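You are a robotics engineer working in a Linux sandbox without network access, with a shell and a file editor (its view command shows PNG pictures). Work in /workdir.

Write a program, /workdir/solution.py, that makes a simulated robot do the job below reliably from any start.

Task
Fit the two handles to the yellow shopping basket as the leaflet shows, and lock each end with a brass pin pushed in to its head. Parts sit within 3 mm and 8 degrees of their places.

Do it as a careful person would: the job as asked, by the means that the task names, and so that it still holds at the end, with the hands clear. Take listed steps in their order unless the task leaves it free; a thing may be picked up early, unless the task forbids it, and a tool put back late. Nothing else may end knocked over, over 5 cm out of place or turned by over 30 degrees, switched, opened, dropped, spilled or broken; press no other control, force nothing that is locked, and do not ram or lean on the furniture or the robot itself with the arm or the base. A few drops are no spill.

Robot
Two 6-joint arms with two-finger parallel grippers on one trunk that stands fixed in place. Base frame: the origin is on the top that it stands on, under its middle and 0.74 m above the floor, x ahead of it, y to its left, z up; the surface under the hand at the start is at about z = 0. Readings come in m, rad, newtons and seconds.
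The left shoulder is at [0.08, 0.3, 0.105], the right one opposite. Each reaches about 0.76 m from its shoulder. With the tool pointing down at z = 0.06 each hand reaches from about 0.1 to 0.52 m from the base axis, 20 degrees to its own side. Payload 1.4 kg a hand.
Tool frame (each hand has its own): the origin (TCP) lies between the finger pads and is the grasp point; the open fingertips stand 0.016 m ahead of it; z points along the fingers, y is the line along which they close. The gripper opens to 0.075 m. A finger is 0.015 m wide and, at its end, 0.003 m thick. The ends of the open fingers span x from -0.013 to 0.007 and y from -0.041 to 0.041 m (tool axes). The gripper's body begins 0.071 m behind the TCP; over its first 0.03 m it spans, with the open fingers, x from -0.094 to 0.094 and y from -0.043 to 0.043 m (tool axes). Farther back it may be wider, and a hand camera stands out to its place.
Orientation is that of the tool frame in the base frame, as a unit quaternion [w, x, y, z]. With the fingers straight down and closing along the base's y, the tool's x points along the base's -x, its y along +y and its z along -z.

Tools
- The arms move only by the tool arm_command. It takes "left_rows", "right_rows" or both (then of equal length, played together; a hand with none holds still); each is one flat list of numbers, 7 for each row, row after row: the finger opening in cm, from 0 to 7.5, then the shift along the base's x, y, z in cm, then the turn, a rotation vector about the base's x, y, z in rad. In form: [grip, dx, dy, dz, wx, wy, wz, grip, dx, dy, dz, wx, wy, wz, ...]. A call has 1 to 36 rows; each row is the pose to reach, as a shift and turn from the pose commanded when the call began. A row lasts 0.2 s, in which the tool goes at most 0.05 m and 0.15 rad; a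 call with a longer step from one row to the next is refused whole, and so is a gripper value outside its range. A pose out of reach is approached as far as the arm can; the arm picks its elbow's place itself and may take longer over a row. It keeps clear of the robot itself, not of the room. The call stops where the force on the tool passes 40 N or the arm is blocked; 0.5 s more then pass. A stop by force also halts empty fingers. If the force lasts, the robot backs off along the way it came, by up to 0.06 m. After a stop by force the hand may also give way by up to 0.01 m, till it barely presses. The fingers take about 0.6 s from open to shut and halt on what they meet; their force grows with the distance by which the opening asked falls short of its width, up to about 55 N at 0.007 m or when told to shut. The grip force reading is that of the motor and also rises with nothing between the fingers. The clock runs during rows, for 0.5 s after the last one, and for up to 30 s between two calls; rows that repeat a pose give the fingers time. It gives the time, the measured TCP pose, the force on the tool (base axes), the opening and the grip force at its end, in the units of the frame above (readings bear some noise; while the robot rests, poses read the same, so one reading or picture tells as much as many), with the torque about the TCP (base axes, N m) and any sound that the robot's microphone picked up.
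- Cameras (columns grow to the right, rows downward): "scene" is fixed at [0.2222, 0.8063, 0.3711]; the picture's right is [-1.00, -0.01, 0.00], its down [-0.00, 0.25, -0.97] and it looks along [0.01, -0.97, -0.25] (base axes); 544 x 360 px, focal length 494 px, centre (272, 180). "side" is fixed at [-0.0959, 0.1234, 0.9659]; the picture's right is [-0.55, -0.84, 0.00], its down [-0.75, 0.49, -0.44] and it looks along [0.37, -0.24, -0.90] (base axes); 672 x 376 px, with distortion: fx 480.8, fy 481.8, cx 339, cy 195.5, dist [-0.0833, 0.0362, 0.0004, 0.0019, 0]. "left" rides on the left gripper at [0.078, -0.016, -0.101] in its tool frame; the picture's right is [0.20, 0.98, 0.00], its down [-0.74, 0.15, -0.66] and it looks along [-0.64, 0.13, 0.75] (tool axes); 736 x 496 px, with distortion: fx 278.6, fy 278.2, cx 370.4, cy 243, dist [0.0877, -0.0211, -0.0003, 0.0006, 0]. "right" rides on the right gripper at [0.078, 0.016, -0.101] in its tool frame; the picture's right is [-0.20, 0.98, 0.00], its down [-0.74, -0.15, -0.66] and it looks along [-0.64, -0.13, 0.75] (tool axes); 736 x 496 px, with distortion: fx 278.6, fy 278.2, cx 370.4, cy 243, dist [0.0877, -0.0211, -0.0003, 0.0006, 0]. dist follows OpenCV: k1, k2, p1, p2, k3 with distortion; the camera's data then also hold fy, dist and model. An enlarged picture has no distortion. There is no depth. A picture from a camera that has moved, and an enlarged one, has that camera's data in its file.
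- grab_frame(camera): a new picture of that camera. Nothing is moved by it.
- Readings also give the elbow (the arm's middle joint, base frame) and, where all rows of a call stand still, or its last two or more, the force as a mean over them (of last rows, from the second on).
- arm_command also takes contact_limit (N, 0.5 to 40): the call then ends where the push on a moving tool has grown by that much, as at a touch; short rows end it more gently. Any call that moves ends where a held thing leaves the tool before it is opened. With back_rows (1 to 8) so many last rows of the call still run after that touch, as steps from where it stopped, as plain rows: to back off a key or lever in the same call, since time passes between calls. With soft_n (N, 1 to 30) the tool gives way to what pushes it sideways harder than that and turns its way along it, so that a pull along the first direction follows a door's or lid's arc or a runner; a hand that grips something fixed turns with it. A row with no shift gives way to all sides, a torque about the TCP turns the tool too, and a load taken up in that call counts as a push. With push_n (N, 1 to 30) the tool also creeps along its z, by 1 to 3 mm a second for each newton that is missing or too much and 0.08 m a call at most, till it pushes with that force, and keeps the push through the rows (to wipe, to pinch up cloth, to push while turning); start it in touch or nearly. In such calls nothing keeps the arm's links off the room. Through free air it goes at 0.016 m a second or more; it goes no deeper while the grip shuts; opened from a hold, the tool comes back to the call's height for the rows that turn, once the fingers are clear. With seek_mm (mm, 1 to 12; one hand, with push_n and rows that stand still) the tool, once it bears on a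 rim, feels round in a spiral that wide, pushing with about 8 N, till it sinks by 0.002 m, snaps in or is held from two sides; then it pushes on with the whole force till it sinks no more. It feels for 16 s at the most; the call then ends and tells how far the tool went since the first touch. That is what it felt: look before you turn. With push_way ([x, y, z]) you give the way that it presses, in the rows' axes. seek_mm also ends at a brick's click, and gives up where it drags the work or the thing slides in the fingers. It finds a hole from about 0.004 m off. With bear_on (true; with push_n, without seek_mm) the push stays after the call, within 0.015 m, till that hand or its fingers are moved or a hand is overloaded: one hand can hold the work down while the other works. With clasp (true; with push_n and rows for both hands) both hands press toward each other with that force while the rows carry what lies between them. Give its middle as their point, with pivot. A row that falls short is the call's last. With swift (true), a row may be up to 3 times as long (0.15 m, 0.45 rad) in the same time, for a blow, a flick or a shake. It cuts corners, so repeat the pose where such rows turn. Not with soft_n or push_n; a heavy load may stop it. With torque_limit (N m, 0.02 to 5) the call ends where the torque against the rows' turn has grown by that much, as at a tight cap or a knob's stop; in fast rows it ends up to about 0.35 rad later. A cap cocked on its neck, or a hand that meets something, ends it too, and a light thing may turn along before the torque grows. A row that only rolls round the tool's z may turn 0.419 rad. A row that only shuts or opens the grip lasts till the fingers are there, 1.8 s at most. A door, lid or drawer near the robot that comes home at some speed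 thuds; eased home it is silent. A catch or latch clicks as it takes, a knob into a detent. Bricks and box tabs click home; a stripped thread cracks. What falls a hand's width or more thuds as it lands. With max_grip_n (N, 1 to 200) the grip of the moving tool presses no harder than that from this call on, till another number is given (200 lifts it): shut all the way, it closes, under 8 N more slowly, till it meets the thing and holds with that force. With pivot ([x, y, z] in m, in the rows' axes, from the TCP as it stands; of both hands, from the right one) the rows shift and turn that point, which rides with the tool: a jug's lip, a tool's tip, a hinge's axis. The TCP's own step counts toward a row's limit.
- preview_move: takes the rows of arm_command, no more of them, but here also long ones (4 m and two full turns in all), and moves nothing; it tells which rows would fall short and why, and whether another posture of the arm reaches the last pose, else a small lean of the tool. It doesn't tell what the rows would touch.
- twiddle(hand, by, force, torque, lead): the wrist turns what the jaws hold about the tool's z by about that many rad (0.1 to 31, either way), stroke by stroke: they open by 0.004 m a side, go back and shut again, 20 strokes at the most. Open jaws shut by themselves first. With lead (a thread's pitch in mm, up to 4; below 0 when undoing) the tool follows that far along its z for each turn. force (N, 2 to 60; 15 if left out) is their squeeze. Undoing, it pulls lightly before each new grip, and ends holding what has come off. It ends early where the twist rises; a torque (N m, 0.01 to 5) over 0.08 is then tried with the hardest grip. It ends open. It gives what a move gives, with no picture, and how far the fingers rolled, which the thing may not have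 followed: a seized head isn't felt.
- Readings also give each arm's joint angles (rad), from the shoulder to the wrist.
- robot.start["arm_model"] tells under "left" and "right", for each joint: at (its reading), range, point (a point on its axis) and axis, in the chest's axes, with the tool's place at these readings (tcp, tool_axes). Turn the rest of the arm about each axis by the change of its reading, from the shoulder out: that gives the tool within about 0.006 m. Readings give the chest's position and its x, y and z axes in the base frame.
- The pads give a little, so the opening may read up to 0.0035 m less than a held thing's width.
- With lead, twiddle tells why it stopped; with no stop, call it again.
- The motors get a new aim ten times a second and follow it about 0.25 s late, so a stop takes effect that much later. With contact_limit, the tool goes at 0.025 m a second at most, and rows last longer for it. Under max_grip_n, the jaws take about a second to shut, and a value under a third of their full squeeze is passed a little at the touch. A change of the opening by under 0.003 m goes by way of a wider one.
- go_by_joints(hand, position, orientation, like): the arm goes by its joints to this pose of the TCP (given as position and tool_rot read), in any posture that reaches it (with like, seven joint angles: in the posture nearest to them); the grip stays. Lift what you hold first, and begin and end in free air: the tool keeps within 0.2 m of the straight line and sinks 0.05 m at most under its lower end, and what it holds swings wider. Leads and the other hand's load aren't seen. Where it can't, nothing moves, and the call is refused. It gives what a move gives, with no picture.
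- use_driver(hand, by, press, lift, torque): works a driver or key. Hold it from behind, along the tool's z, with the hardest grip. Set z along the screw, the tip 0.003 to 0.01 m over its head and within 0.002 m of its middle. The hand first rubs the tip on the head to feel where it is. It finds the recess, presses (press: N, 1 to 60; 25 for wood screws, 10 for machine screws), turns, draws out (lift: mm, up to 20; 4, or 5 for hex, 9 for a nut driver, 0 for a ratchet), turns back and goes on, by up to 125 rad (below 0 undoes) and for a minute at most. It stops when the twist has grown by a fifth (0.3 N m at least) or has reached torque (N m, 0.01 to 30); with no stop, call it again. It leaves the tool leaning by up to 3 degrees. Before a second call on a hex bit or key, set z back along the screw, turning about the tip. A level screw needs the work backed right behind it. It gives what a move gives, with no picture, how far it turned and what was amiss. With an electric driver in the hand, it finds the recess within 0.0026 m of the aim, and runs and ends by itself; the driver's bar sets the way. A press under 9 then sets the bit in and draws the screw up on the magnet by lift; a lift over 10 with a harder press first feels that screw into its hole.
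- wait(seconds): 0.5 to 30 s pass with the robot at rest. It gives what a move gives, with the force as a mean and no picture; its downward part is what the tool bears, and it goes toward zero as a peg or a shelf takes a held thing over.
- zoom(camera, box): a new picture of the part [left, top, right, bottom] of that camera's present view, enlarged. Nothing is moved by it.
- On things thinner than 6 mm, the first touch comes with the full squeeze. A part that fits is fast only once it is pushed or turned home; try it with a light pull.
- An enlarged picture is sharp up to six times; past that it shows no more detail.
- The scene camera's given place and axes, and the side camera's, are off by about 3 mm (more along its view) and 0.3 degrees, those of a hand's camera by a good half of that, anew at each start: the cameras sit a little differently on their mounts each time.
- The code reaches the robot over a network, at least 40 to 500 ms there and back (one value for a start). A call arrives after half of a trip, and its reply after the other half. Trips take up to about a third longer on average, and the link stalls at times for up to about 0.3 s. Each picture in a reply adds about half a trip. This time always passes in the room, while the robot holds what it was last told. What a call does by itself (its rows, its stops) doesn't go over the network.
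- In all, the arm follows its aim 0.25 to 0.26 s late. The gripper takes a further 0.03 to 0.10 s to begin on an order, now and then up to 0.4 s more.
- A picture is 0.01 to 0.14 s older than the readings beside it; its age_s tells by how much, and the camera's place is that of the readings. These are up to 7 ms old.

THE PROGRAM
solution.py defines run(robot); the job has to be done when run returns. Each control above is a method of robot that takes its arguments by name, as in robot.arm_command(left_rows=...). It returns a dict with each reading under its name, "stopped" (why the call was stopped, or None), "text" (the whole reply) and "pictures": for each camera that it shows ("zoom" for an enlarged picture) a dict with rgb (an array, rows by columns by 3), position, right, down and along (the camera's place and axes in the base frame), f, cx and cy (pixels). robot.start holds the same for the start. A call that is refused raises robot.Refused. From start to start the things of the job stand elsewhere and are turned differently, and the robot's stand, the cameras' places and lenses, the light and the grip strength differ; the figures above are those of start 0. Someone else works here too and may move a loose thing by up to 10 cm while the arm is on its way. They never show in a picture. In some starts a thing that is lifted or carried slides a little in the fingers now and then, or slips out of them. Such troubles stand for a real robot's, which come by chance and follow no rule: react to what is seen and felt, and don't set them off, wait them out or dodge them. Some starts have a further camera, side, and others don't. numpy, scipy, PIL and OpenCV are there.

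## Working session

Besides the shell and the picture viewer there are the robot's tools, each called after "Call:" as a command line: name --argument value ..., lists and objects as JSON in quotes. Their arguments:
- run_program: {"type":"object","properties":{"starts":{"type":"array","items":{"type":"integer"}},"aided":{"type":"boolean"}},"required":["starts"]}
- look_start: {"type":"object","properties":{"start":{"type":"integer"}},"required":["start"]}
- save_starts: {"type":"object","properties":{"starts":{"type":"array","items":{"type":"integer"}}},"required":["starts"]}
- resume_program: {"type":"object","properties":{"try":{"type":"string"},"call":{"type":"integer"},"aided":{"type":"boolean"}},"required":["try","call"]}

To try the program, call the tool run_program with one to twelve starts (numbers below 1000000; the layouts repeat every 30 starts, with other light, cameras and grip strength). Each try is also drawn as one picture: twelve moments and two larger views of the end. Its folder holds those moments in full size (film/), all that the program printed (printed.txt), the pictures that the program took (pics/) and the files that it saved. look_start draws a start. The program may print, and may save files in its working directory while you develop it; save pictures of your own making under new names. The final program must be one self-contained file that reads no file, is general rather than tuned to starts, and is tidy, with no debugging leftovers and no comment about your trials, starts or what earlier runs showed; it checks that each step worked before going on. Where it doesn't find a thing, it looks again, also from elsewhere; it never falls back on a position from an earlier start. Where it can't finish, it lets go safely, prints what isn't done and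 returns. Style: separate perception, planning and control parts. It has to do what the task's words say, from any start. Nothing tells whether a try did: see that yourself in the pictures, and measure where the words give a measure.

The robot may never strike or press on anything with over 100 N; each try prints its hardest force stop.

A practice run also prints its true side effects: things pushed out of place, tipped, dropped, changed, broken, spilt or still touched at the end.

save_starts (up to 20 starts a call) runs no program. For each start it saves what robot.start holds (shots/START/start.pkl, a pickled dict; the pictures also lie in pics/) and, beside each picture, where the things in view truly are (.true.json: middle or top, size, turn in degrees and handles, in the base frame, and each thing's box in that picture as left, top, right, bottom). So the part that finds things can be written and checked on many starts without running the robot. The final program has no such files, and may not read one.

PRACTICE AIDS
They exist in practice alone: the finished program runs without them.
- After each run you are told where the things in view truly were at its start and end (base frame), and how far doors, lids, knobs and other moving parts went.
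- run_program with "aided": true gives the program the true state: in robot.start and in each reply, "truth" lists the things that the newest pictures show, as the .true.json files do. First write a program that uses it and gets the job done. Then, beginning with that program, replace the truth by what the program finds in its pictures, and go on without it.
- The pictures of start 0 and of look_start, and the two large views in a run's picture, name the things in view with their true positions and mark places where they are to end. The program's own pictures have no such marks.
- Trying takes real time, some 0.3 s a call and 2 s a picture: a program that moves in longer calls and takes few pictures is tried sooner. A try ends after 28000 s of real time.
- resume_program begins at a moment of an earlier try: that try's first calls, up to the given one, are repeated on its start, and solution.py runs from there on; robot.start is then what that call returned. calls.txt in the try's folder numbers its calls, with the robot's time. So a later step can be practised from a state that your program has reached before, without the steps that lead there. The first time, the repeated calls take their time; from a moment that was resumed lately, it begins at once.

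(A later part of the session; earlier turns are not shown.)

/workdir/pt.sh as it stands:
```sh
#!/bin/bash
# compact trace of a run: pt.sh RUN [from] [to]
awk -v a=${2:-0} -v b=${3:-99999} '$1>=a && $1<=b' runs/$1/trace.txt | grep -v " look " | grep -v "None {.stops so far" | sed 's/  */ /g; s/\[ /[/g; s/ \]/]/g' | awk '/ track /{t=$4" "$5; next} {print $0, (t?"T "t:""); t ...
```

```bash
cd /workdir && cat src/80_steps.py
```

```text
# =============================================================================
# Control: taking things and putting them down
# =============================================================================

def shut_on(arm, grip, anyhow=False):
    """Shuts the fingers and checks by their opening that they hold the thing as planned, or else a pin anyhow."""
    arm.grip(0)
    trace('gap', arm.gap, 'of', grip.width)
    least, most = (0, max(grip.width + 2 * MM, 0.019)) if anyhow else (grip.width - 4 * MM, grip.width + 2 * MM)
    if arm.is_empty() or not least < arm.gap < most:
        arm.grip(grip.opening)
        raise Stuck("the fingers did not get a proper hold")


def lift_out(station, arm, thing, held, shift):
    """Takes over what the fingers have shut on, and lifts it."""
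    arm.held, arm.way_out = held, shift
    station.scene = station.scene.without(thing)
    arm.withdraw()


def let_go(arm, opening, way_out):
    arm.held, arm.way_out = None, way_out
    arm.grip(opening)
    arm.withdraw()


def set_down(station, arm, tool):
    """Lowers the tool to that pose until what it holds is borne, and lets go."""
    station.move_to(arm, shifted(tool, 0.04 * EZ))
    arm.way_out = 0.04 * EZ
    arm.line(shifted(tool, 0.024 * EZ))
    arm.settle(shifted(tool, 0.024 * EZ))
    arm.creep(shifted(tool, -3 * MM * EZ), -EZ, np.zeros(3), step=6 * MM)
    let_go(arm, arm.gap + 0.012, arm.held.retreat)


def review_grip(station, picture, plan, pin):
    """Notes where the picture shows the pin and any holder beside it, and checks that the plan still suits them."""
    def room():
        return station.planner().lenient(GUIDED).pick_rooms(plan.side, plan.thing, [plan.grip])[0]

    if length((pin - plan.thing)[:2, 3]) > 0.012 or length(rotvec(inverse(pin) @ plan.thing)) > 0.2:
        plan.thing[:] = at_rest(pin)
        raise Replan("a pin lies elsewhere")
    for holder in station.scene.holders:
        if holder_box(holder).distance(carry(pin, PIN_BALLS[:, :3])).min() < 0.025 and not hangs(pin):
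            planned = room()
            plan.thing[:] = at_rest(pin)
            station.sight_holder(picture, holder)
            trace('room', planned, room())
            if room() < min(GUIDED, planned - MM):
                raise Replan("a pin lies too close to a holder for this grip")


def close_in_on_pin(station, arm, plan):
    """Goes down by sight to just above the pin. Gives its pose, and the line of sight along which that was last seen."""
    pin, sight = plan.thing, -EZ
    for height in (LOOK_HEIGHT, 7 * MM):
        picture = station.picture(arm)
        fit = station.sight_pin(arm, picture, pin)
        if fit is None and not station.scene.hides(picture.eye, pin):
            raise Stuck("a pin is no longer where it was")
        if fit is not None and is_pin(fit):
            pin, sight = squared(fit.frame), fit.frame[:3, 3] - picture.eye
            review_grip(station, picture, plan, pin)
        arm.way_out = (ABOVE_PIN - height) * pin[:3, :3] @ plan.grip.up
        arm.reach_in(pin @ plan.grip.over(height), within=MM, tries=2)
    return pin, sight


def straddle_pin(arm, grip, seen, sight):
    """Sets the fingertips on the table astride a lying pin. Gives its pose, and how far the tool lags behind its orders.

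    The touch tells the table's height, and so how far along the line of sight the pin lies.
    """
    pin = seen
    for tries_left in (2, 1, 0):
        lag = arm.touch_down(pin @ grip.open)
        rise = np.clip(arm.lowest() + HEAD_RADIUS - seen[2, 3], -4 * MM, 4 * MM)
        pin = shifted(seen, sight * rise / sight[2])
        miss = (arm.tool - pin @ grip.open)[:3, 3]
        trace('down', 'rise %.1f lag %.1f' % (rise * 1e3, lag * 1e3), (miss @ pin[:3, :3] * 1e3).round(1), arm.force)
        if (length(miss[:2]) < 2.2 * MM and miss[2] < 3 * MM) or not tries_left:
            return pin, lag
        arm.line(shifted(arm.tool, (lag + 4 * MM) * EZ))
        arm.settle(pin @ grip.over(4 * MM), within=MM, tries=2)


def take_pin(station, plan, anyhow=False):
    """Picks the pin up. Gives the arm."""
    arm, grip, lag = station.bring_out(plan.side), plan.grip, 0.0
    arm.opening = grip.opening
    station.move_to(arm, plan.thing @ grip.over(ABOVE_PIN))
    pin, sight = close_in_on_pin(station, arm, plan)
    if hangs(pin):
        arm.settle(pin @ grip.open, within=MM, tries=2)
    else:
        pin, lag = straddle_pin(arm, grip, pin, sight)
    shut_on(arm, grip, anyhow)
    offset = (inverse(pin @ grip.open) @ arm.tool)[:3, 3] * (1, 0, 1)
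    held = Held(inverse(grip.shut @ pose(offset)), PIN_BALLS, arm.tool, 0.04 * EZ)
    lift_out(station, arm, plan.thing, held, ABOVE_PIN * pin[:3, :3] @ grip.up + lag * EZ)
    return arm


def shift_pin(station, plan):
    arm = take_pin(station, plan, anyhow=True)
    set_down(station, arm, plan.goal @ plan.grip.laid @ inverse(arm.held.frame @ plan.grip.shut))
    station.scene.pins.append(plan.goal)
    fit = station.sight_pin(arm, station.picture(arm), plan.goal)
    if fit is not None and is_pin(fit):
        plan.goal[:] = at_rest(fit.frame)


def slide_basket(station, plan):
    arm, grip = station.bring_out(plan.side), plan.grip
    arm.opening = grip.opening
    station.move_to(arm, plan.thing @ grip.clear)
    basket = station.look_at_basket(arm)[1]
    if length(basket[:3, 3] - plan.thing[:3, 3]) > 0.01:
        raise Replan("the basket stands elsewhere")
    arm.way_out = -grip.stroke * arm.tool[:3, 2]
    arm.reach_in(basket @ grip.open, within=MM)
    shut_on(arm, grip)
    held = inverse(plan.thing) @ arm.tool
    arm.follow(between(plan.thing, plan.goal, int(length(six(inverse(plan.thing) @ plan.goal) * (1, 1, 1, 0.15, 0.15, 0.15)) / 0.005) + 2)[1:] @ held)
    station.scene.basket = plan.goal
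    let_go(arm, grip.opening, -grip.stroke * arm.tool[:3, 2])
    station.look_at_basket(arm, touched=True)
    trace('slid', inverse(plan.goal) @ station.scene.basket)


# =============================================================================
# Control: handles
# =============================================================================

def take_handle(station, plan):
    arm, grip = station.bring_out(plan.side), plan.grip
    arm.opening = grip.opening
    station.move_to(arm, plan.thing @ grip.clear)
    handle = station.sight_handle(arm, station.look(arm)[0], plan.thing)
    if handle is None:
        raise Stuck("a handle is no longer where it was")
    arm.way_out = -grip.stroke * arm.tool[:3, 2]
    arm.reach_in(handle @ grip.open)
    shut_on(arm, grip)
    lift_out(station, arm, plan.thing, Held(inverse(grip.shut), HANDLE_BALLS, arm.tool, arm.way_out), HANDLE_LIFT * EZ)
    return arm


def guide_handle(station, arm, place, touched=False):
    """Looks at the held handle with the other hand. Gives its seat, and how far each leg's end is from its own."""
    watcher = station.other(arm)
    picture, basket = station.look_at_basket(watcher, touched)
    handle = station.sight_handle(watcher, picture, arm.tool @ arm.held.frame, in_fingers(arm.held.frame))
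    if handle is None:
        raise Stuck("the handle does not show in the fingers")
    arm.held.frame = inverse(arm.tool) @ handle
    misses = carry(inverse(basket @ place) @ handle, LEG_ENDS) - LEG_ENDS
    trace('guide', (misses * 1e3).round(1).ravel(), arm.force, truths('basket handle'))
    return basket @ place, misses


def sink_handle(station, arm, place, goal, height):
    """Lowers the held handle to that height over its seat. Gives the seat anew, and how high the higher leg still is."""
    arm.creep(shifted(goal, height * EZ) @ inverse(arm.held.frame), -EZ, arm.held.frame[:3, 3], step=4.5 * MM)
    goal, misses = guide_handle(station, arm, place, touched=True)
    return goal, misses[:, 2].max()


def enter_sockets(station, arm, place):
    """Lines the legs up over their sockets and lowers their ends into them. Tells whether both went in."""
    for _ in range(5):
        goal, misses = guide_handle(station, arm, place)
        if np.abs(misses[:, :2]).max() < MM and np.abs(misses[:, 2] - HANDLE_HOVER).max() < 2 * MM:
            break
        if np.abs(misses[:, :2]).max() > 0.025:
            raise Stuck("the basket stands elsewhere")
        tool = shifted(goal, HANDLE_HOVER * EZ) @ inverse(arm.held.frame)
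        arm.line(tool, step=0.005)
        arm.settle(tool, point=arm.held.frame[:3, 3])
    arm.way_out = 0.014 * EZ
    if sink_handle(station, arm, place, goal, HANDLE_HOVER - 0.012)[1] < SOCKET_TOP - SEATED_Z - 3.5 * MM:
        return True
    arm.withdraw()
    return False


def start_handle(station, arm, place):
    """Carries the held handle over its sockets, with the other hand's camera on it. Tells whether it then went in."""
    try:
        station.bring_out(arm.side)
        station.move_to(arm, shifted(station.scene.basket @ place, (HANDLE_HOVER + 8 * MM) * EZ) @ inverse(arm.held.frame))
        station.watch_handle([station.other(arm)], shifted(station.scene.basket @ place, HANDLE_HOVER / 2 * EZ))
        return any(enter_sockets(station, arm, place) for _ in range(3))
    except Stuck as trouble:
        trace('RETRY', trouble)
        if arm.is_empty():
            raise
        arm.withdraw()
        return False


def lower_handle(station, arm, place, face):
    """Lowers the handle in stages, then eases the grip so that it can right itself. Tells whether it is seated then."""
    goal, misses = guide_handle(station, arm, place)
    for height in (0.016, 6 * MM, -2 * MM):
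        if height < misses[:, 2].min():
            goal, left = sink_handle(station, arm, place, goal, height)
            if left > height + 5 * MM:
                break
    arm.grip(arm.gap + 6 * MM)
    height = station.height_of_handle(station.other(arm), face)
    trace('eased', height, truths('basket handle'))
    if height is None or height < SEATED_WITHIN:
        return True
    arm.grip(0)
    return False


def seat_handle(station, plan):
    """Takes the handle to its sockets, while the other hand's camera guides it, and lets it go there."""
    place, face = inverse(station.scene.basket) @ plan.goal, face_of(station.scene.basket, plan.goal)
    arm = take_handle(station, plan)
    if not any(start_handle(station, arm, place) for _ in range(3)):
        raise Stuck("a handle does not go into its sockets")
    try:
        any(lower_handle(station, arm, place, face) for _ in range(3))
    finally:
        station.scene.fitted.append(face)
        let_go(arm, plan.grip.opening, -plan.grip.stroke * arm.tool[:3, 2])


# =============================================================================
# Control: pins
# =============================================================================

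def line_up(station, arm, place, thing, out):
    """Brings a frame that rides with the hand's camera onto the hole's axis, that far out of the place in the basket."""
    tip = carry(arm.mount @ thing, PIN_TIP * EX)
    planned = station.scene.basket @ place
    station.look(arm)
    if length((station.scene.basket @ place - planned)[:3, 3]) > 0.015:
        raise Replan("the basket stands elsewhere")
    arm.way_out = -(PIN_STANDOFF - out) * planned[:3, 0]
    arm.line(station.scene.basket @ place @ pose(-(out + 2 * MM) * EX) @ inverse(arm.mount @ thing), step=0.006)
    for _ in range(4):
        before = station.scene.basket @ place
        station.look_at_basket(arm)
        if length((station.scene.basket @ place - before)[:3, 3]) > 8 * MM:
            raise Stuck("the basket moves before the pin has reached it")
        goal = station.scene.basket @ place @ pose(-out * EX)
        miss = carry(inverse(goal) @ arm.camera @ thing, PIN_TIP * EX) - PIN_TIP * EX
        trace('line up', (miss * 1e3).round(1), inverse(goal) @ arm.camera @ thing, truths('brass pin'))
        if length(miss * (0.2, 0.8, 1)) < 0.9 * MM and not arm.twisted(goal @ inverse(arm.mount @ thing)):
            break
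        arm.settle(goal @ inverse(arm.mount @ thing), within=0.7 * MM, tries=3, point=tip)


def advance(station, arm, place, thing, out):
    """Advances a frame that rides with the camera to so far out of the place.

    Gives how far out it is then, and how far the place has given way.
    """
    home = station.scene.basket @ place
    arm.way_out = -(PIN_STANDOFF - out) * home[:3, 0]
    arm.creep(home @ pose(-out * EX) @ inverse(arm.mount @ thing), home[:3, 0], carry(arm.mount @ thing, PIN_TIP * EX))
    station.look_at_basket(arm, touched=True)
    from_home = inverse(station.scene.basket @ place)
    trace('advance', '%.1f' % (out * 1e3), from_home @ arm.camera @ thing, 'gave %.1f' % (-(from_home @ home)[0, 3] * 1e3), arm.force, truths('brass pin'))
    return -(from_home @ arm.camera @ thing)[0, 3], -(from_home @ home)[0, 3]


def work_in(station, arm, place, pin, out):
    """Advances the held pin into its hole from so far out, and gives how far out it stays.

    At the mouth, a pin in a soft grip that comes too low tilts in, while one that comes too high shoves the basket
    away; so the aim is lowered whenever the basket gives way. Farther in, the aim is varied about the axis.
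    """
    lower, varied = iter(MM * np.array([-0.7, -1.2, -1.7, -1.7])), iter(MM * np.array([0.6, 0, -0.6, 1.2, 0.3]))
    lift = -0.2 * MM * (out > PAST_MOUTH)
    for _ in range(14):
        before = out
        out, gave = advance(station, arm, shifted(place, lift * EZ), pin, max(out - 4.5 * MM, -MM))
        if gave > 1.5 * MM and before - out < (2 * MM if out > PAST_MOUTH else MM):
            lift = next(lower if out > PAST_MOUTH else varied, None)
        elif out < PAST_MOUTH < before:
            lift = 0.0
        if out < MM or lift is None or (gave > 1.5 * MM and out < 5 * MM):
            break
    return out


def back_out(station, arm, place, pin, out):
    """Draws the held pin out of the hole's mouth. Gives how far out it is then."""
    for _ in range(5):
        out = advance(station, arm, place, pin, out + 6 * MM)[0]
        if out > PIN_HOVER - 2 * MM:
            break
    return out


def enter_hole(station, arm, socket):
    """One try at bringing the held pin so deep into its hole that it stays there."""
    def way_in():
        held = inverse(arm.held.frame)
        plan = station.planner().lenient().insertion(arm.side, socket, Grip(held, held, 0, 2 * HEAD_RADIUS))
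        if not plan:
            raise Stuck("the pin cannot reach its hole as it is held")
        return inverse(station.scene.basket) @ plan.goal, plan.goal @ pose(-PIN_STANDOFF * EX) @ held

    pin = station.sight_held_pin(arm, joints_for(arm.side, way_in()[1]))
    place, standoff = way_in()
    station.move_to(arm, standoff)
    arm.grip(0, SOFT)
    try:
        line_up(station, arm, place, pin, PIN_HOVER)
    except Replan:
        arm.grip(0)
        return False
    out = work_in(station, arm, place, pin, PIN_HOVER)
    if out < SAFE_IN_HOLE or back_out(station, arm, place, pin, out) < SAFE_IN_HOLE + 2 * MM:
        return True
    arm.withdraw()
    arm.grip(0)
    return False


def insert_pin(station, plan):
    """Takes the pin to its socket and lets it go there."""
    socket = socket_of(station.scene.basket, plan.goal)
    arm = take_pin(station, plan)
    if not any(enter_hole(station, arm, socket) for _ in range(4)):
        raise Stuck("a pin does not go into its hole")
    station.scene.pinned.append(socket)
    let_go(arm, 0.02, arm.way_out)


def regrip_pin(station, plan, seen):
    """Takes a pin that stands cocked in its hole, at that pose in the basket's frame, by its head and works it in."""
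    arm = station.bring_out(plan.side)
    place, pin = inverse(station.scene.basket) @ plan.goal, inverse(plan.grip.shut @ arm.mount)
    out = standing_out(place, seen)
    arm.opening = plan.grip.opening
    station.move_to(arm, plan.goal @ pose(-PIN_STANDOFF * EX) @ plan.grip.shut)
    line_up(station, arm, pose(seen[:3, 3] + out * place[:3, 0], place[:3, :3]), pin, out)
    arm.grip(0, SOFT)
    if not arm.is_empty():
        work_in(station, arm, place, pin, out)
    let_go(arm, 0.02, arm.way_out)


def press_pin(station, plan, seen):
    """Presses a pin, at that pose in the basket's frame, home with shut fingertips, until the basket gives way."""
    arm = station.bring_out(plan.side)
    place, head = inverse(station.scene.basket) @ plan.goal, inverse(plan.grip.shut @ arm.mount)
    out = standing_out(place, seen)
    arm.opening = 0.0
    station.move_to(arm, plan.goal @ pose(-PIN_STANDOFF * EX) @ plan.grip.shut)
    line_up(station, arm, place, head, out + 7 * MM)
    given = 0.0
    for _ in range(8):
        out, gave = advance(station, arm, place, head, out - 2.5 * MM)
        given = max(0.0, given + gave)
        if given > (2 * MM if out < 2 * MM else 8 * MM):
            break
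    arm.withdraw()


def free_hand(station, arm):
    """After a failed step: gets the hand clear, and puts back what it still holds."""
    if arm.is_empty():
        arm.held = None
    if arm.held is None and arm.opening < 0.02:
        arm.grip(0.02)
    arm.withdraw()
    if arm.held is not None:
        set_down(station, arm, arm.held.origin)
```

```bash
cd /workdir && cat src/90_job.py src/75_lookout.py
```

```text
# =============================================================================
# The job
# =============================================================================

MOST_STEPS, MOST_TROUBLES = 80, 12


class Job:
    """Does one step after another: first both handles, then the pins of the first handle, then those of the second."""

    def __init__(self, robot):
        self.robot, self.station = robot, Station(robot)
        # What has been seen in its place since the last step was done on it.
        self.seated, self.home = set(), set()
        self.pressed, self.reviewed = [], False
        self.last, self.looked_again = 1.0, False

    def arms(self):
        """Both arms in turn, each brought out for work; first the one that last had the basket in view."""
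        for side in (self.last, -self.last):
            yield self.station.bring_out(side)

    def choose(self, *options):
        """Carries out the first of the options, each a step and a way to plan it, for which there is room.

        A cramped step is taken only after another look at the table has shown no better one.
        """
        cramped, self.looked_again = self.looked_again, False
        for planner, (step, find) in itertools.product(self.station.planner().ever_bolder(cramped), options):
            if plan := find(planner):
                trace('STEP', getattr(step, '__name__', ''), plan.side, 'room', plan.room, plan.grip.shut, 'penalty', plan.grip.penalty, planner.enough)
                return self.carry_out(step, plan)
        raise Stuck("no way to go on was found")

    def carry_out(self, step, plan):
        """Does the step, and notes its grip if it fails."""
        self.last = -plan.side if step is seat_handle else plan.side
        tool = (plan.goal if plan.thing is None else plan.thing) @ plan.grip.open
        try:
            step(self.station, plan)
        except (Stuck, self.robot.Refused):
            self.station.failed.append((plan.side, tool))
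            raise

    def measure(self, sight, place):
        """What the sight of that place gives; if nothing, it is tried from elsewhere."""
        values = (sight(self.arms(), place) for _ in range(3))
        return next((value for value in values if value is not None), None)

    def confirm_handle(self, face):
        height = self.measure(self.station.sight_seat, face)
        trace('seated', height, truths('basket handle'))
        if height is None or height > SEATED_WITHIN:
            self.station.scene.fitted.remove(face)
            raise Stuck("a handle is not in its sockets")
        self.seated.add(face)

    def confirm_pin(self, socket):
        seen = self.measure(self.station.sight_head, socket)
        if seen is None:
            self.station.scene.pinned.remove(socket)
            raise Stuck("a pin is not in its hole")
        out = standing_out(hole(np.eye(4), *socket), seen)
        if out < HOME_WITHIN + 0.4 * MM * min(self.pressed.count(socket), 3):
            self.home.add(socket)
            return
        options = [(partial(regrip_pin, seen=seen), lambda planner: planner.regrip(socket))] * bool(out > IN_LEG)
        self.pressed.append(socket)
        self.choose(*options, (partial(press_pin, seen=seen), lambda planner: planner.push(socket, self.last)),
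                    (slide_basket, lambda planner: planner.make_room(socket)))

    def next_handle(self):
        if not self.station.scene.handles:
            raise Stuck("a handle was not found")
        self.choose((seat_handle, Planner.next_handle), (slide_basket, Planner.make_room))

    def next_pin(self, sockets):
        if not self.station.scene.pins:
            raise Stuck("a pin was not found")
        self.choose((insert_pin, lambda planner: best_of(map(planner.lock, sockets))),
                    *((shift_pin, partial(Planner.stage, socket=socket)) for socket in sockets),
                    (slide_basket, lambda planner: planner.make_room(sockets[0])))

    def step(self):
        """Does the next step. Tells whether there was one."""
        scene = self.station.scene
        empty = [(face, end) for face in scene.fitted for end in (-1, 1) if (face, end) not in scene.pinned]
        if any(arm.held is not None for arm in self.station.arms.values()):
            raise Stuck("a hand is still loaded")
        if unsure := [face for face in scene.fitted if face not in self.seated]:
            self.confirm_handle(unsure[0])
        elif len(scene.fitted) < 2:
            self.next_handle()
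        elif unsure := [socket for socket in scene.pinned if socket not in self.home]:
            self.confirm_pin(unsure[0])
        elif empty:
            self.next_pin([socket for socket in empty if socket[0] == empty[0][0]])
        elif not self.reviewed:
            self.reviewed, self.home = True, {scene.pinned[-1]}
        else:
            return False
        return True

    def clear_hands(self):
        arms = sorted(self.station.arms.values(), key=lambda arm: arm.held is not None)
        for action in (lambda arm: arm.held is None and free_hand(self.station, arm),
                       lambda arm: arm.held is None and self.station.rest(arm),
                       lambda arm: free_hand(self.station, arm), self.station.rest):
            for arm in arms:
                try:
                    action(arm)
                except (Stuck, self.robot.Refused) as trouble:
                    print(f"While clearing the {arm.name} hand: {trouble}.")

    def work(self):
        troubles, surveyed = 0, False
        for _ in range(MOST_STEPS):
            try:
                if self.station.scene.basket is None:
                    self.station.get_bearings()
                if not surveyed:
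                    self.station.survey(thorough=troubles > 0)
                    keep(self.station)
                    surveyed, self.looked_again = True, troubles > 0
                if not self.step():
                    break
            except Replan as change:
                trace('REPLAN', change)
                for arm in self.station.arms.values():
                    arm.withdraw()
            except (Stuck, self.robot.Refused) as trouble:
                print(f"Trouble: {trouble}.", TAP[0].n)
                trace('TROUBLE', trouble)
                troubles, surveyed = troubles + 1, False
                if troubles > MOST_TROUBLES:
                    break
                self.clear_hands()
                self.station.daring = 3 * MM * troubles
        self.clear_hands()

    def report(self):
        handles, pins = 2 - len(self.seated), 4 - len(self.home)
        print(f"Not done: {handles} of 2 handles and {pins} of 4 pins." if handles or pins else "Both handles are fitted and locked.")


def run(robot):
    job = Job(robot)
    job.work()
    job.report()


# =============================================================================
# Control: both arms, and looking about
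# =============================================================================

class Station:
    """Both arms and what is known of the table."""

    def __init__(self, robot):
        self.rng = np.random.default_rng(0)
        self.calibration = Calibration()
        self.arms = {side: Arm(robot, name, self.calibration) for name, side in SIDES.items()}
        self.scene = Scene()
        self.failed, self.daring = [], 0.0

    def planner(self):
        return Planner(self.scene, {side: self.calibration.offsets(side) for side in self.arms}, self.rng, self.failed, self.daring)

    def other(self, arm):
        return self.arms[-arm.side]

    def space(self, arm):
        return arm.space(self.scene.obstacles(), self.other(arm).boxes())

    # ---- free moves

    def path(self, arm, joints):
        """A free way to the posture, or None. What the hand carries passes over the basket only if it has to."""
        space = self.space(arm)
        choices = [(space, 0.018), (space, 0.009)]
        if len(arm.load) and self.scene.basket is not None:
            choices.insert(0, (replace(space, barred=[basket_mouth(self.scene.basket)]), 0.018))
        paths = (space.path(arm.joints, joints, margin, self.rng) for space, margin in choices)
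        return next(filter(None, paths), None)

    def move(self, arm, joints):
        path = self.path(arm, joints) if joint_room(joints) > -0.1 else None
        if path is None:
            raise Stuck(f"no free way for the {arm.name} arm")
        arm.travel(path)

    def move_to(self, arm, tool):
        self.move(arm, joints_for(arm.side, tool))

    def rest(self, arm):
        if np.abs(arm.joints - rest_joints(arm.side)).max() > 0.1:
            self.move(arm, rest_joints(arm.side))

    def bring_out(self, side):
        """The arm on that side, with the other one out of its way."""
        self.rest(self.arms[-side])
        return self.arms[side]

    def go_to_view(self, arm, views, scores):
        """Brings the camera to the best place that it can get to, and gives that place's index or None."""
        for index in views.ranked(scores, self.space(arm), arm.joints)[:4]:
            path = self.path(arm, views.joints[index])
            if path is not None:
                arm.travel(path, strict=False)
                return index
        return None

    # ---- looking

    def picture(self, arm):
        picture = arm.picture()
        picture.cover([box.corners() for box in self.other(arm).body() + arm.body()[:2]], 0.02)
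        return picture

    def look(self, arm, touched=False):
        """A picture, and the basket as seen in it or None. It learns from the basket, which may have been touched.

        A sight that is at odds with what is known is repeated before it is believed.
        """
        for repeated in (False, True):
            picture, before = self.picture(arm), self.scene.basket
            fit = locate_basket(picture.without(self.scene.on_basket()), before)
            if not is_basket(fit):
                trace('no basket', '%.2f' % fit.likeness, fit.edges)
                return picture, None
            seen = inverse(picture.camera) @ fit.frame
            for moved in (True,) if touched or before is None else (False, True) if repeated else (False,):
                if self.calibration.sight(arm.side, arm.angles, arm.given_mount, seen, fit.information, moved):
                    if not moved:
                        self.scene.drift(self.calibration.basket @ inverse(before))
                    self.scene.basket, picture.camera = self.calibration.basket, arm.camera
                    trace('look', arm.name, '%.2f' % fit.likeness, fit.edges, 'chi %.1f' % self.calibration.surprise, self.scene.basket)
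                    return picture, picture.camera @ seen
                trace('ODD', arm.name, '%.2f' % fit.likeness, fit.edges, 'chi %.1f' % self.calibration.surprise, fit.frame)
            arm.pause()
        return picture, None if before is None else fit.frame

    def look_at_basket(self, arm, touched=False):
        for _ in range(2):
            picture, basket = self.look(arm, touched)
            if basket is not None:
                return picture, basket
        raise Stuck("the basket is not in sight")

    def brass_at(self, arm, picture, place):
        """An enlarged picture of the place, and the pixels of the brass patch there."""
        zoom = arm.zoom(picture, place + 0.028 * CUBE).among([*self.scene.basket_parts(), *map(holder_box, self.scene.holders)])
        return zoom, brass_patch(zoom, place)

    def sight_pin(self, arm, picture, guess):
        """The fit of a pin at about that pose; None if no brass shows there."""
        zoom, patch = self.brass_at(arm, picture, guess[:3, 3])
        if not len(patch):
            return None
        fit = fit_hanging_pin(zoom, patch) if hangs(guess) else fit_lying_pin(zoom, patch, [yaw_of(guess)])
        trace('pin', '%.2f' % fit.likeness, fit.edges, fit.frame)
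        return fit

    def sight_holder(self, picture, holder):
        """Puts the holder's place right, if the picture shows it well."""
        fit = fit_holder([picture.without([basket_hull(self.scene.basket)])], holder)
        trace('holder', '%.2f' % fit.likeness, fit.edges, inverse(holder) @ fit.frame)
        if fit.likeness > 0.85 and fit.edges >= 25:
            holder[:] = fit.frame

    def watch(self, arms, eyes, points, worth):
        """Brings a hand's camera to one of the eyes, with the points and the basket in sight. Gives that arm.

        Worth rates viewpoints apart from that.
        """
        for arm in arms:
            views = Viewpoints(arm.side, arm.mount, arm.lens, aimed_postures(arm.side, arm.mount, eyes, points.mean(0), self.rng))
            if len(views.joints):
                idle = self.other(arm).body()
                shown = views.sees(points, [basket_hull(self.scene.basket), *self.scene.on_basket_except(points), *idle]).mean(1)
                scores = ramp(shown, 0.5, 1) * ramp(views.sees_basket(self.scene.basket, idle), 0.3, 0.9) * worth(views)
                if self.go_to_view(arm, views, scores) is not None:
                    return arm
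        raise Stuck("no place to look from")

    def watch_handle(self, arms, handle):
        angles = np.linspace(0, np.pi, 7)
        points = carry(handle, np.r_[np.c_[np.cos(angles), 0 * angles, np.sin(angles)] * SOCKET_X + ARCH_Z * EZ,
                                     [(SOCKET_X, 0, 0.045), (-SOCKET_X, 0, 0.045)]])
        alike = self.scene.on_basket_except(points) + [box for other in self.scene.handles for box in handle_boxes(other)]

        def worth(views):
            sight = views.eyes - points.mean(0)
            facing = np.abs(unit(sight) @ handle[:3, 1]) / length(sight)
            return facing * views.apart_from(alike, points) ** 3 * (0.5 + views.apart_from(list(map(holder_box, self.scene.holders)), points))

        return self.watch(arms, handle_eyes(handle, self.rng), points, worth)

    def sight_handle(self, arm, picture, guess, spread=UPRIGHT):
        """The handle that is at about that pose, or None."""
        picture = picture.among(basket_boxes(self.scene.basket) + list(map(holder_box, self.scene.holders)))
        zoom = arm.zoom(picture, carry(guess, CUBE * (0.065, 0.005, 0.065) + 0.06 * EZ))
        fit = fit_handle([zoom.without([box_between(self.scene.basket, *ends) for ends in socket_boxes()], 0.005)], guess, spread)
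        trace('handle', '%.2f' % fit.likeness, fit.edges, inverse(guess) @ fit.frame)
        return fit.frame if fit.likeness > 0.45 and fit.edges >= 25 else None

    def height_of_handle(self, arm, face):
        """How far the handle on that side is above its seat, at its higher end; None if there is none."""
        picture, basket = self.look_at_basket(arm)
        for height in (0, HANDLE_HOVER / 2):
            handle = self.sight_handle(arm, picture, shifted(seat(basket, face), height * EZ))
            if handle is not None:
                return carry(inverse(seat(basket, face)) @ handle, LEG_ENDS)[:, 2].max()
        return None

    def sight_seat(self, arms, face):
        return self.height_of_handle(self.watch_handle(arms, seat(self.scene.basket, face)), face)

    def sight_head(self, arms, socket):
        """The pose, in the basket's frame, of the pin in that socket; None if none shows."""
        home = hole(self.scene.basket, *socket)
        points = carry(home, CUBE * (10 * MM, 5 * MM, 0) + (-4 * MM, 0, HEAD_RADIUS))
        below = replace(self.scene, fitted=[], pinned=[])

        def worth(views):
            clear = views.sees(points, [box for face in self.scene.fitted for box in handle_boxes(seat(self.scene.basket, face))]).all(1)
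            return clear * (0.3 + bare_behind(views.eyes[:, None], points, below, [])) / length(views.eyes - home[:3, 3])

        arm = self.watch(arms, around(self.rng, home, (-0.045, -0.09, 0.1), (0.03, 0.09, 0.2)), points, worth)
        picture, basket = self.look_at_basket(arm)
        home = hole(basket, *socket)
        zoom = arm.zoom(picture, carry(home, 0.022 * CUBE - 4 * MM * EX))
        fit = fit_head(zoom.among([box for face in self.scene.fitted for box in handle_boxes(seat(basket, face))]), home)
        trace('head', '%.2f' % fit.likeness, fit.edges, inverse(home) @ fit.frame, 'eye', carry(inverse(home), picture.eye), truths('brass pin'))
        return inverse(basket) @ fit.frame if fit.likeness > 0.55 and fit.edges >= 16 else None

    def sight_held_pin(self, arm, near):
        """Looks at the pin in the fingers against the bare table, near that posture. Gives its pose in the camera's axes."""
        blend = self.rng.choice([0, 0, 0.5, 1], (1500, 1))
        joints = near + blend * (arm.joints - near) + self.rng.random((1500, 1)) * self.rng.normal(size=(1500, 6)) * (0.3, 0.3, 0.3, 0.4, 0.4, 0.8)
        views = Viewpoints(arm.side, arm.mount, arm.lens, joints[joint_room(joints) > 0.12])
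        around_pin = carry(arm.held.frame, CUBE * (0.022, 0.012, 0.006) + 8 * MM * EX)
        points = placed(tool_frame(arm.side, views.joints), np.c_[around_pin, np.zeros(8)])[..., :3]
        bare = bare_behind(views.eyes[:, None], points, self.scene, self.other(arm).body())
        beside = basket_mouth(self.scene.basket).distance(points.mean(1)) > 0.025
        if self.go_to_view(arm, views, bare ** 8 * beside / (0.03 + views.travel(near))) is None:
            raise Stuck("no place to look at the pin")
        picture = arm.picture()
        zoom = arm.zoom(picture, carry(arm.tool, around_pin))
        fit = fit_held_pin(zoom, arm.tool @ arm.held.frame, arm.tool)
        trace('held', '%.2f' % fit.likeness, fit.edges, inverse(arm.tool @ arm.held.frame) @ fit.frame)
        if fit.likeness < 0.7:
            raise Stuck("the pin does not show between the fingers")
        arm.held.frame = inverse(arm.tool) @ fit.frame
        return inverse(zoom.camera) @ fit.frame

    # ---- the survey

    def survey_views(self, arm, margin=0.0):
        return Viewpoints(arm.side, arm.mount, arm.lens, survey_postures(arm.side, arm.mount, self.rng, margin))

    def get_bearings(self):
        """Finds the basket and looks at it with each hand at several rolls, which tells the arms' errors."""
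        for arm in self.arms.values():
            arm.travel([arm.joints, arm.joints - (0, 0.25, 0, 0, 0, 0), rest_joints(arm.side)], strict=False)
        middle = np.array(list(itertools.product(np.linspace(0.1, 0.45, 6), np.linspace(-0.22, 0.22, 7), (0.05,))))
        for arm in self.arms.values():
            views, sights = self.survey_views(arm), 0
            untried = np.ones(len(views.joints))
            for roll in (-1.5, 0, 1.5, -0.8, 0.8, -1.5, 0):
                points = middle if self.scene.basket is None else basket_hull(self.scene.basket).corners()
                share = views.sees(points, self.other(arm).boxes()).mean(1)
                near = np.minimum(1, 0.36 / length(views.eyes - points.mean(0)))
                rolled = np.exp(-(views.joints[:, 5] - roll * arm.side) ** 2)
                index = self.go_to_view(arm, views, untried * share ** 3 * near * rolled)
                if index is not None:
                    untried[views.travel(views.joints[index]) < 0.08] = 0
                    sights += self.look(arm)[1] is not None
                if sights == 3:
                    break
            self.rest(arm)
        if self.scene.basket is None:
            raise Stuck("the basket was not found")

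    def survey(self, thorough):
        """Finds all that stands or lies on the table; if thorough, also pins that are half hidden or out on the fringe."""
        self.scene = Scene(self.scene.basket, fitted=self.scene.fitted, pinned=self.scene.pinned)
        self.look_over(0.0, thorough)
        if thorough and self.scene.lacks_pins():
            self.look_over(FRINGE, thorough)
        take_stock(self.scene)

    def look_over(self, margin, thorough):
        """Takes pictures of the work area, or with a margin chiefly of that, and notes the pins in them."""
        cells = table_grid(0.025).reshape(-1, 3)
        cells = cells[in_work_area(cells, margin) & np.all([box.distance(cells) > 0.005 for box in ROBOT_BOXES], 0)]
        wanted, tried = np.where(in_work_area(cells), 0.05 if margin else 1.0, 1.0), []
        for arm in self.arms.values():
            views = self.survey_views(arm, margin)
            sight = views.eyes[:, None] - cells
            worth = views.sees(cells, [basket_hull(self.scene.basket), *self.other(arm).body()[2:5]])
            worth = worth * ramp(sight[..., 2] / length(sight), 0.45, 0.8) * ramp(cells[:, 1] * arm.side, -0.15, 0)
            for _ in range(7):
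                scores = worth @ wanted
                enough = scores.max() < (3 if self.scene.lacks_pins() else np.inf if margin else 14)
                index = None if enough else self.go_to_view(arm, views, scores)
                if index is None:
                    break
                picture = self.look(arm)[0].without([basket_hull(self.scene.basket), *self.scene.basket_parts()])
                wanted *= 1 - 0.75 * worth[index] * picture.sees(cells)
                worth[views.travel(views.joints[index]) < 0.05] = 0
                self.scene.pictures.append(picture)
                self.add_pins(arm, picture, brass_spots(picture, 0.5 if thorough else 1), tried)
            self.rest(arm)

    def add_pins(self, arm, picture, spots, tried):
        """Looks closer at each new brass spot, but twice at most at one that is no pin."""
        for place in spots:
            known = any(length(picture.pixels(place) - picture.pixels(pin[:3, 3])) < 0.02 * picture.focal[0] / length(place - picture.eye)
                        for pin in self.scene.pins)
            if not known and sum(length(place - other) < 0.02 for other in tried) < 2:
                tried.append(place)
                zoom, patch = self.brass_at(arm, picture, place)
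                fit = fit_any_pin(zoom, patch) if len(patch) else Fit(np.eye(4))
                trace('spot', '%.2f' % fit.likeness, fit.edges, fit.frame)
                if is_pin(fit) and all(length((fit.frame - other)[:3, 3]) > 0.012 for other in self.scene.pins):
                    self.scene.pins.append(at_rest(fit.frame))
```

```bash
cd /workdir && W=170 ./pt.sh 041_start338 290 345 | cut -c1-190; echo ......; W=170 ./pt.sh 041_start338 526 800 | cut -c1-170; cat runs/041_start338/printed.txt | tail -20
```

```text
294 head 0.98 52 [-0.6 0.6 -0.6 0. -4. -0.8] eye [0.0071 -0.0609 0.185] [((50, -88, 89), 93)] 
294 STEP insert_pin -1.0 room 0.0132 [-8.7 0. 11. 0. 147. 0.] penalty 0.0048 0.007 
298 pin 0.96 94 [282.1 -258.1 5.6 0.1 -0. 114.1] 
303 pin 0.89 86 [281. -255.5 5.2 0.1 -0.2 115.1] 
310 down rise 1.2 lag 4.7 [1.2 -1.5 0.2] [0.3 0.2 3.1] 
311 gap 0.0095 of 0.0108 
315 held 1.00 19 [-2.1 -1.5 -0.2 0. -1.1 -0.3] 
320 line up [-4.5 1.3 -2.5] [((-51, -113, 86), 90), ((50, -88, 89), 93)] 
324 line up [-1.1 2.3 -2.4] [((-51, -110, 86), 90), ((50, -88, 89), 93)] 
326 line up [-0.2 1.1 -0.3] [((-51, -109, 88), 90), ((50, -88, 89), 93)] 
330 line up [0.4 -0.4 0.8] [((-50, -108, 90), 90), ((50, -88, 89), 93)] 
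333 advance 15.1 [-16.9 0.7 -1.4 -0. -0.1 0.4] gave 0.3 [0.7 -2.2 0.2] [((-50, -106, 87), 90), ((50, -88, 89), 93)] 
336 advance 12.4 [-13.7 -0.2 -0.2 -0.1 -0.1 0.3] gave -0.1 [0.4 -1. -0.7] [((-50, -103, 88), 90), ((50, -88, 89), 93)] 
339 advance 9.2 [-11. -0.1 -0.1 -0.4 -0.1 0.3] gave 1.2 [0.9 -2. -0.9] [((-50, -100, 89), 90), ((50, -88, 89), 93)] 
342 advance 6.5 [-7.4 -0. -0.3 -0.4 -0.2 0.4] gave 0.5 [0. -1.9 -0.6] [((-50, -96, 89), 90), ((50, -88, 89), 93)] 
345 advance 2.9 [-7.2 -0.3 -0.4 -0.5 -0.3 1.2] gave 3.9 [-0.4 -2.3 -0.2] [((-50, -97, 89), 90), ((50, -88, 89), 93)] 
......
526 [call arm_command stopped in row 1 (left hand): the held thing left the tool; the commanded pose is now the measured one {'stopped in row 1 (left hand)': 'the held th
526 TROUBLE the left arm was stopped: stopped in row 1 (left hand): the held thing left the tool; the commanded pose is now the measured one 
532 spot 0.00 0 [0. 0. 0. 0. 0. 0.] 
533 spot 0.87 89 [120.8 114.1 4.1 -0. -0.1 -6.7] 
534 spot 0.36 18 [528.9 202.1 30.9 -0. 90. -0.] 
535 spot 0.00 0 [0. 0. 0. 0. 0. 0.] 
536 spot 0.50 17 [212.7 449.3 30.9 0.1 90.8 0.1] 
538 no basket 0.00 0 
539 spot 0.49 24 [219.5 459. 31.6 0.8 89.5 0.8] 
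540 spot 0.46 25 [224.4 498.6 30.7 -0.2 90.4 -0.2] 
543 spot 0.00 0 [0. 0. 0. 0. 0. 0.] 
544 spot 0.00 0 [0. 0. 0. 0. 0. 0.] 
546 no basket 0.00 0 
547 spot 0.33 16 [292.2 285.3 31. 0.4 90. 0.4] 
548 spot 0.32 33 [217.8 517.9 4.6 -0.1 0. 148.] 
551 spot 0.33 16 [488.6 222.1 30.2 -0.9 90.2 -0.9] 
554 spot 0.00 0 [0. 0. 0. 0. 0. 0.] 
557 spot 0.00 0 [0. 0. 0. 0. 0. 0.] 
560 no basket 0.00 0 
565 no basket 0.00 0 
566 spot 0.32 27 [551.8 325.1 6.3 -0.2 -0.1 -129.8] 
569 no basket 0.00 0 
570 spot 0.00 0 [0. 0. 0. 0. 0. 0.] 
573 no basket 0.00 0 
576 no basket 0.00 0 
583 spot 0.25 30 [220.6 513.9 5. -0. -0. -173.3] 
584 spot 0.20 21 [219.3 464.2 5.2 -0.1 -0. -177.7] 
585 spot 0.00 0 [0. 0. 0. 0. 0. 0.] 
592 spot 0.27 33 [510.7 203.3 4.6 -0. 0. 94.5] 
594 no basket 0.00 0 
595 spot 0.19 21 [217.7 518.1 5.2 -0. 0.1 57.] 
596 spot 0.53 26 [217.6 467.8 31.3 1.2 89.7 1.2] 
600 spot 0.00 0 [0. 0. 0. 0. 0. 0.] 
603 spot 0.00 0 [0. 0. 0. 0. 0. 0.] 
604 spot 0.00 0 [0. 0. 0. 0. 0. 0.] 
606 no basket 0.00 0 
609 no basket 0.00 0 
614 no basket 0.00 0 
616 no basket 0.00 0 
619 spot 0.00 0 [0. 0. 0. 0. 0. 0.] 
623 no basket 0.00 0 
624 STEP insert_pin 1.0 room 0.016 [-7.1 0. 11.3 179. -0. 18.8] penalty 0.0006 0.007 
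628 pin 1.00 104 [119. 113.4 5.2 -0. -0.1 -6.8] 
633 pin 0.99 103 [119.5 114.2 5.2 -0. -0. -6.5] 
639 down rise 0.5 lag 3.3 [-0.3 -0.6 0.1] [-1.4 0.1 4.7] 
640 gap 0.0093 of 0.0108 
646 held 1.00 63 [-0.6 -0.8 -0.1 0. 1.3 -0.1] 
649 no basket 0.00 0 
651 line up [-4.7 2.8 -1.4] [((-46, 112, 87), 91)] 
653 line up [-0.3 1.1 -0.1] [((-49, 108, 88), 91)] 
657 line up [-0.2 1.1 0.4] [((-49, 108, 89), 91)] 
661 line up [0.3 0.1 -0.8] [((-49, 107, 87), 91)] 
664 advance 15.1 [-15.9 0.4 0.1 0.4 0.4 -0.2] gave 1.2 [0.1 0.8 -0.1] [((-50, 104, 88), 91)] 
667 advance 11.4 [-11.8 -0.1 0.3 0.3 0.4 -0.3] gave 1.3 [1. 1.4 1.6] [((-51, 100, 88), 92)] 
670 advance 7.3 [-8.1 0.5 0.2 0.2 0.5 -0.3] gave 0.1 [2.5 2.2 2.4] [((-50, 97, 88), 92)] 
673 advance 3.6 [-3.5 0.5 0.4 0.2 0.5 -0.3] gave -0.0 [0.7 1.5 0.9] [((-50, 92, 89), 92)] 
676 advance -1.0 [-0.1 0.5 0.5 0.2 0.6 -0.5] gave 0.7 [0.6 0.9 1.2] [((-51, 87, 89), 92)] 
681 head 0.74 39 [0.7 0.2 0. 0. -2.1 -0.5] eye [-0.0374 -0.0738 0.1297] [((-51, 87, 89), 93)] 
681 TROUBLE a pin was not found 
685 spot 0.00 0 [0. 0. 0. 0. 0. 0.] 
689 spot 0.24 25 [217.1 514.9 5.3 -0.1 0. 154.6] 
690 spot 0.33 32 [553.7 188.5 5.5 -0. -0. -24.5] 
691 spot 0.24 29 [217.7 463.1 5.5 -0.1 -0. -174.4] 
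694 spot 0.51 25 [489.5 222.5 29.6 -1.2 90.2 -1.2] 
698 spot 0.00 0 [0. 0. 0. 0. 0. 0.] 
699 spot 0.44 24 [204.8 448. 30.8 0.2 90.7 0.2] 
702 spot 0.39 19 [298.1 270.1 30.7 -0.4 90.1 -0.4] 
703 spot 0.45 22 [223.2 497.6 30.8 -0.3 90.3 -0.3] 
708 spot 0.00 0 [0. 0. 0. 0. 0. 0.] 
709 spot 0.00 0 [0. 0. 0. 0. 0. 0.] 
712 no basket 0.00 0 
714 no basket 0.00 0 
715 spot 0.00 0 [176.3 -61.1 5.4 0. 0. 176.4] 
717 no basket 0.00 0 
722 no basket 0.00 0 
726 spot 0.00 0 [0. 0. 0. 0. 0. 0.] 
728 no basket 0.00 0 
734 no basket 0.00 0 
735 spot 0.18 9 [217.3 516.3 30.9 -1.3 92. -1.3] 
737 no basket 0.00 0 
738 spot 0.35 17 [220.2 515.8 30.8 0.3 85.9 0.3] 
739 spot 0.45 22 [220.1 469.3 30.8 1.6 93.6 1.6] 
743 spot 0.00 0 [0. 0. 0. 0. 0. 0.] 
746 spot 0.39 19 [513.9 220.9 30.4 0.2 90.2 0.2] 
747 spot 0.47 23 [489.8 222.5 29.1 0.4 89.5 0.4] 
748 spot 0.00 0 [0. 0. 0. 0. 0. 0.] 
751 no basket 0.00 0 
755 spot 0.00 0 [0. 0. 0. 0. 0. 0.] 
756 spot 0.00 0 [0. 0. 0. 0. 0. 0.] 
760 no basket 0.00 0 
764 spot 0.31 28 [569.5 276.4 5. -0. 0.1 20.2] 
769 no basket 0.00 0 
774 no basket 0.00 0 
776 no basket 0.00 0 
777 TROUBLE a pin was not found 
780 spot 0.00 0 [0. 0. 0. 0. 0. 0.] 
781 spot 0.43 23 [210.1 444.3 30.6 -0. 90.6 -0.] 
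782 spot 0.45 25 [211. 492.2 30.8 0.2 90.5 0.2] 
786 spot 0.28 17 [219. 475.6 5.4 0. -0. 176.9] 
787 spot 0.00 0 [0. 0. 0. 0. 0. 0.] 
788 spot 0.00 0 [0. 0. 0. 0. 0. 0.] 
792 spot 0.59 29 [517.4 163.7 30.7 -1.8 90.6 -1.8] 
793 spot 0.35 17 [513.2 198.5 30.9 0.3 90. 0.3] 
795 no basket 0.00 0 
796 spot 0.29 14 [218.9 508.4 30.4 0.2 89.5 0.2] 
799 spot 0.00 0 [0. 0. 0. 0. 0. 0.] 
Trouble: the left arm was stopped: stopped in row 1 (left hand): the held thing left the tool; the commanded pose is now the measured one. 526
Trouble: a pin was not found. 681
Trouble: a pin was not found. 777
Trouble: a pin was not found. 822
Trouble: a pin was not found. 911
Trouble: a pin was not found. 958
Not done: 0 of 2 handles and 1 of 4 pins.
real 2056 s cpu 95 calls 958 sim 1362.7
```

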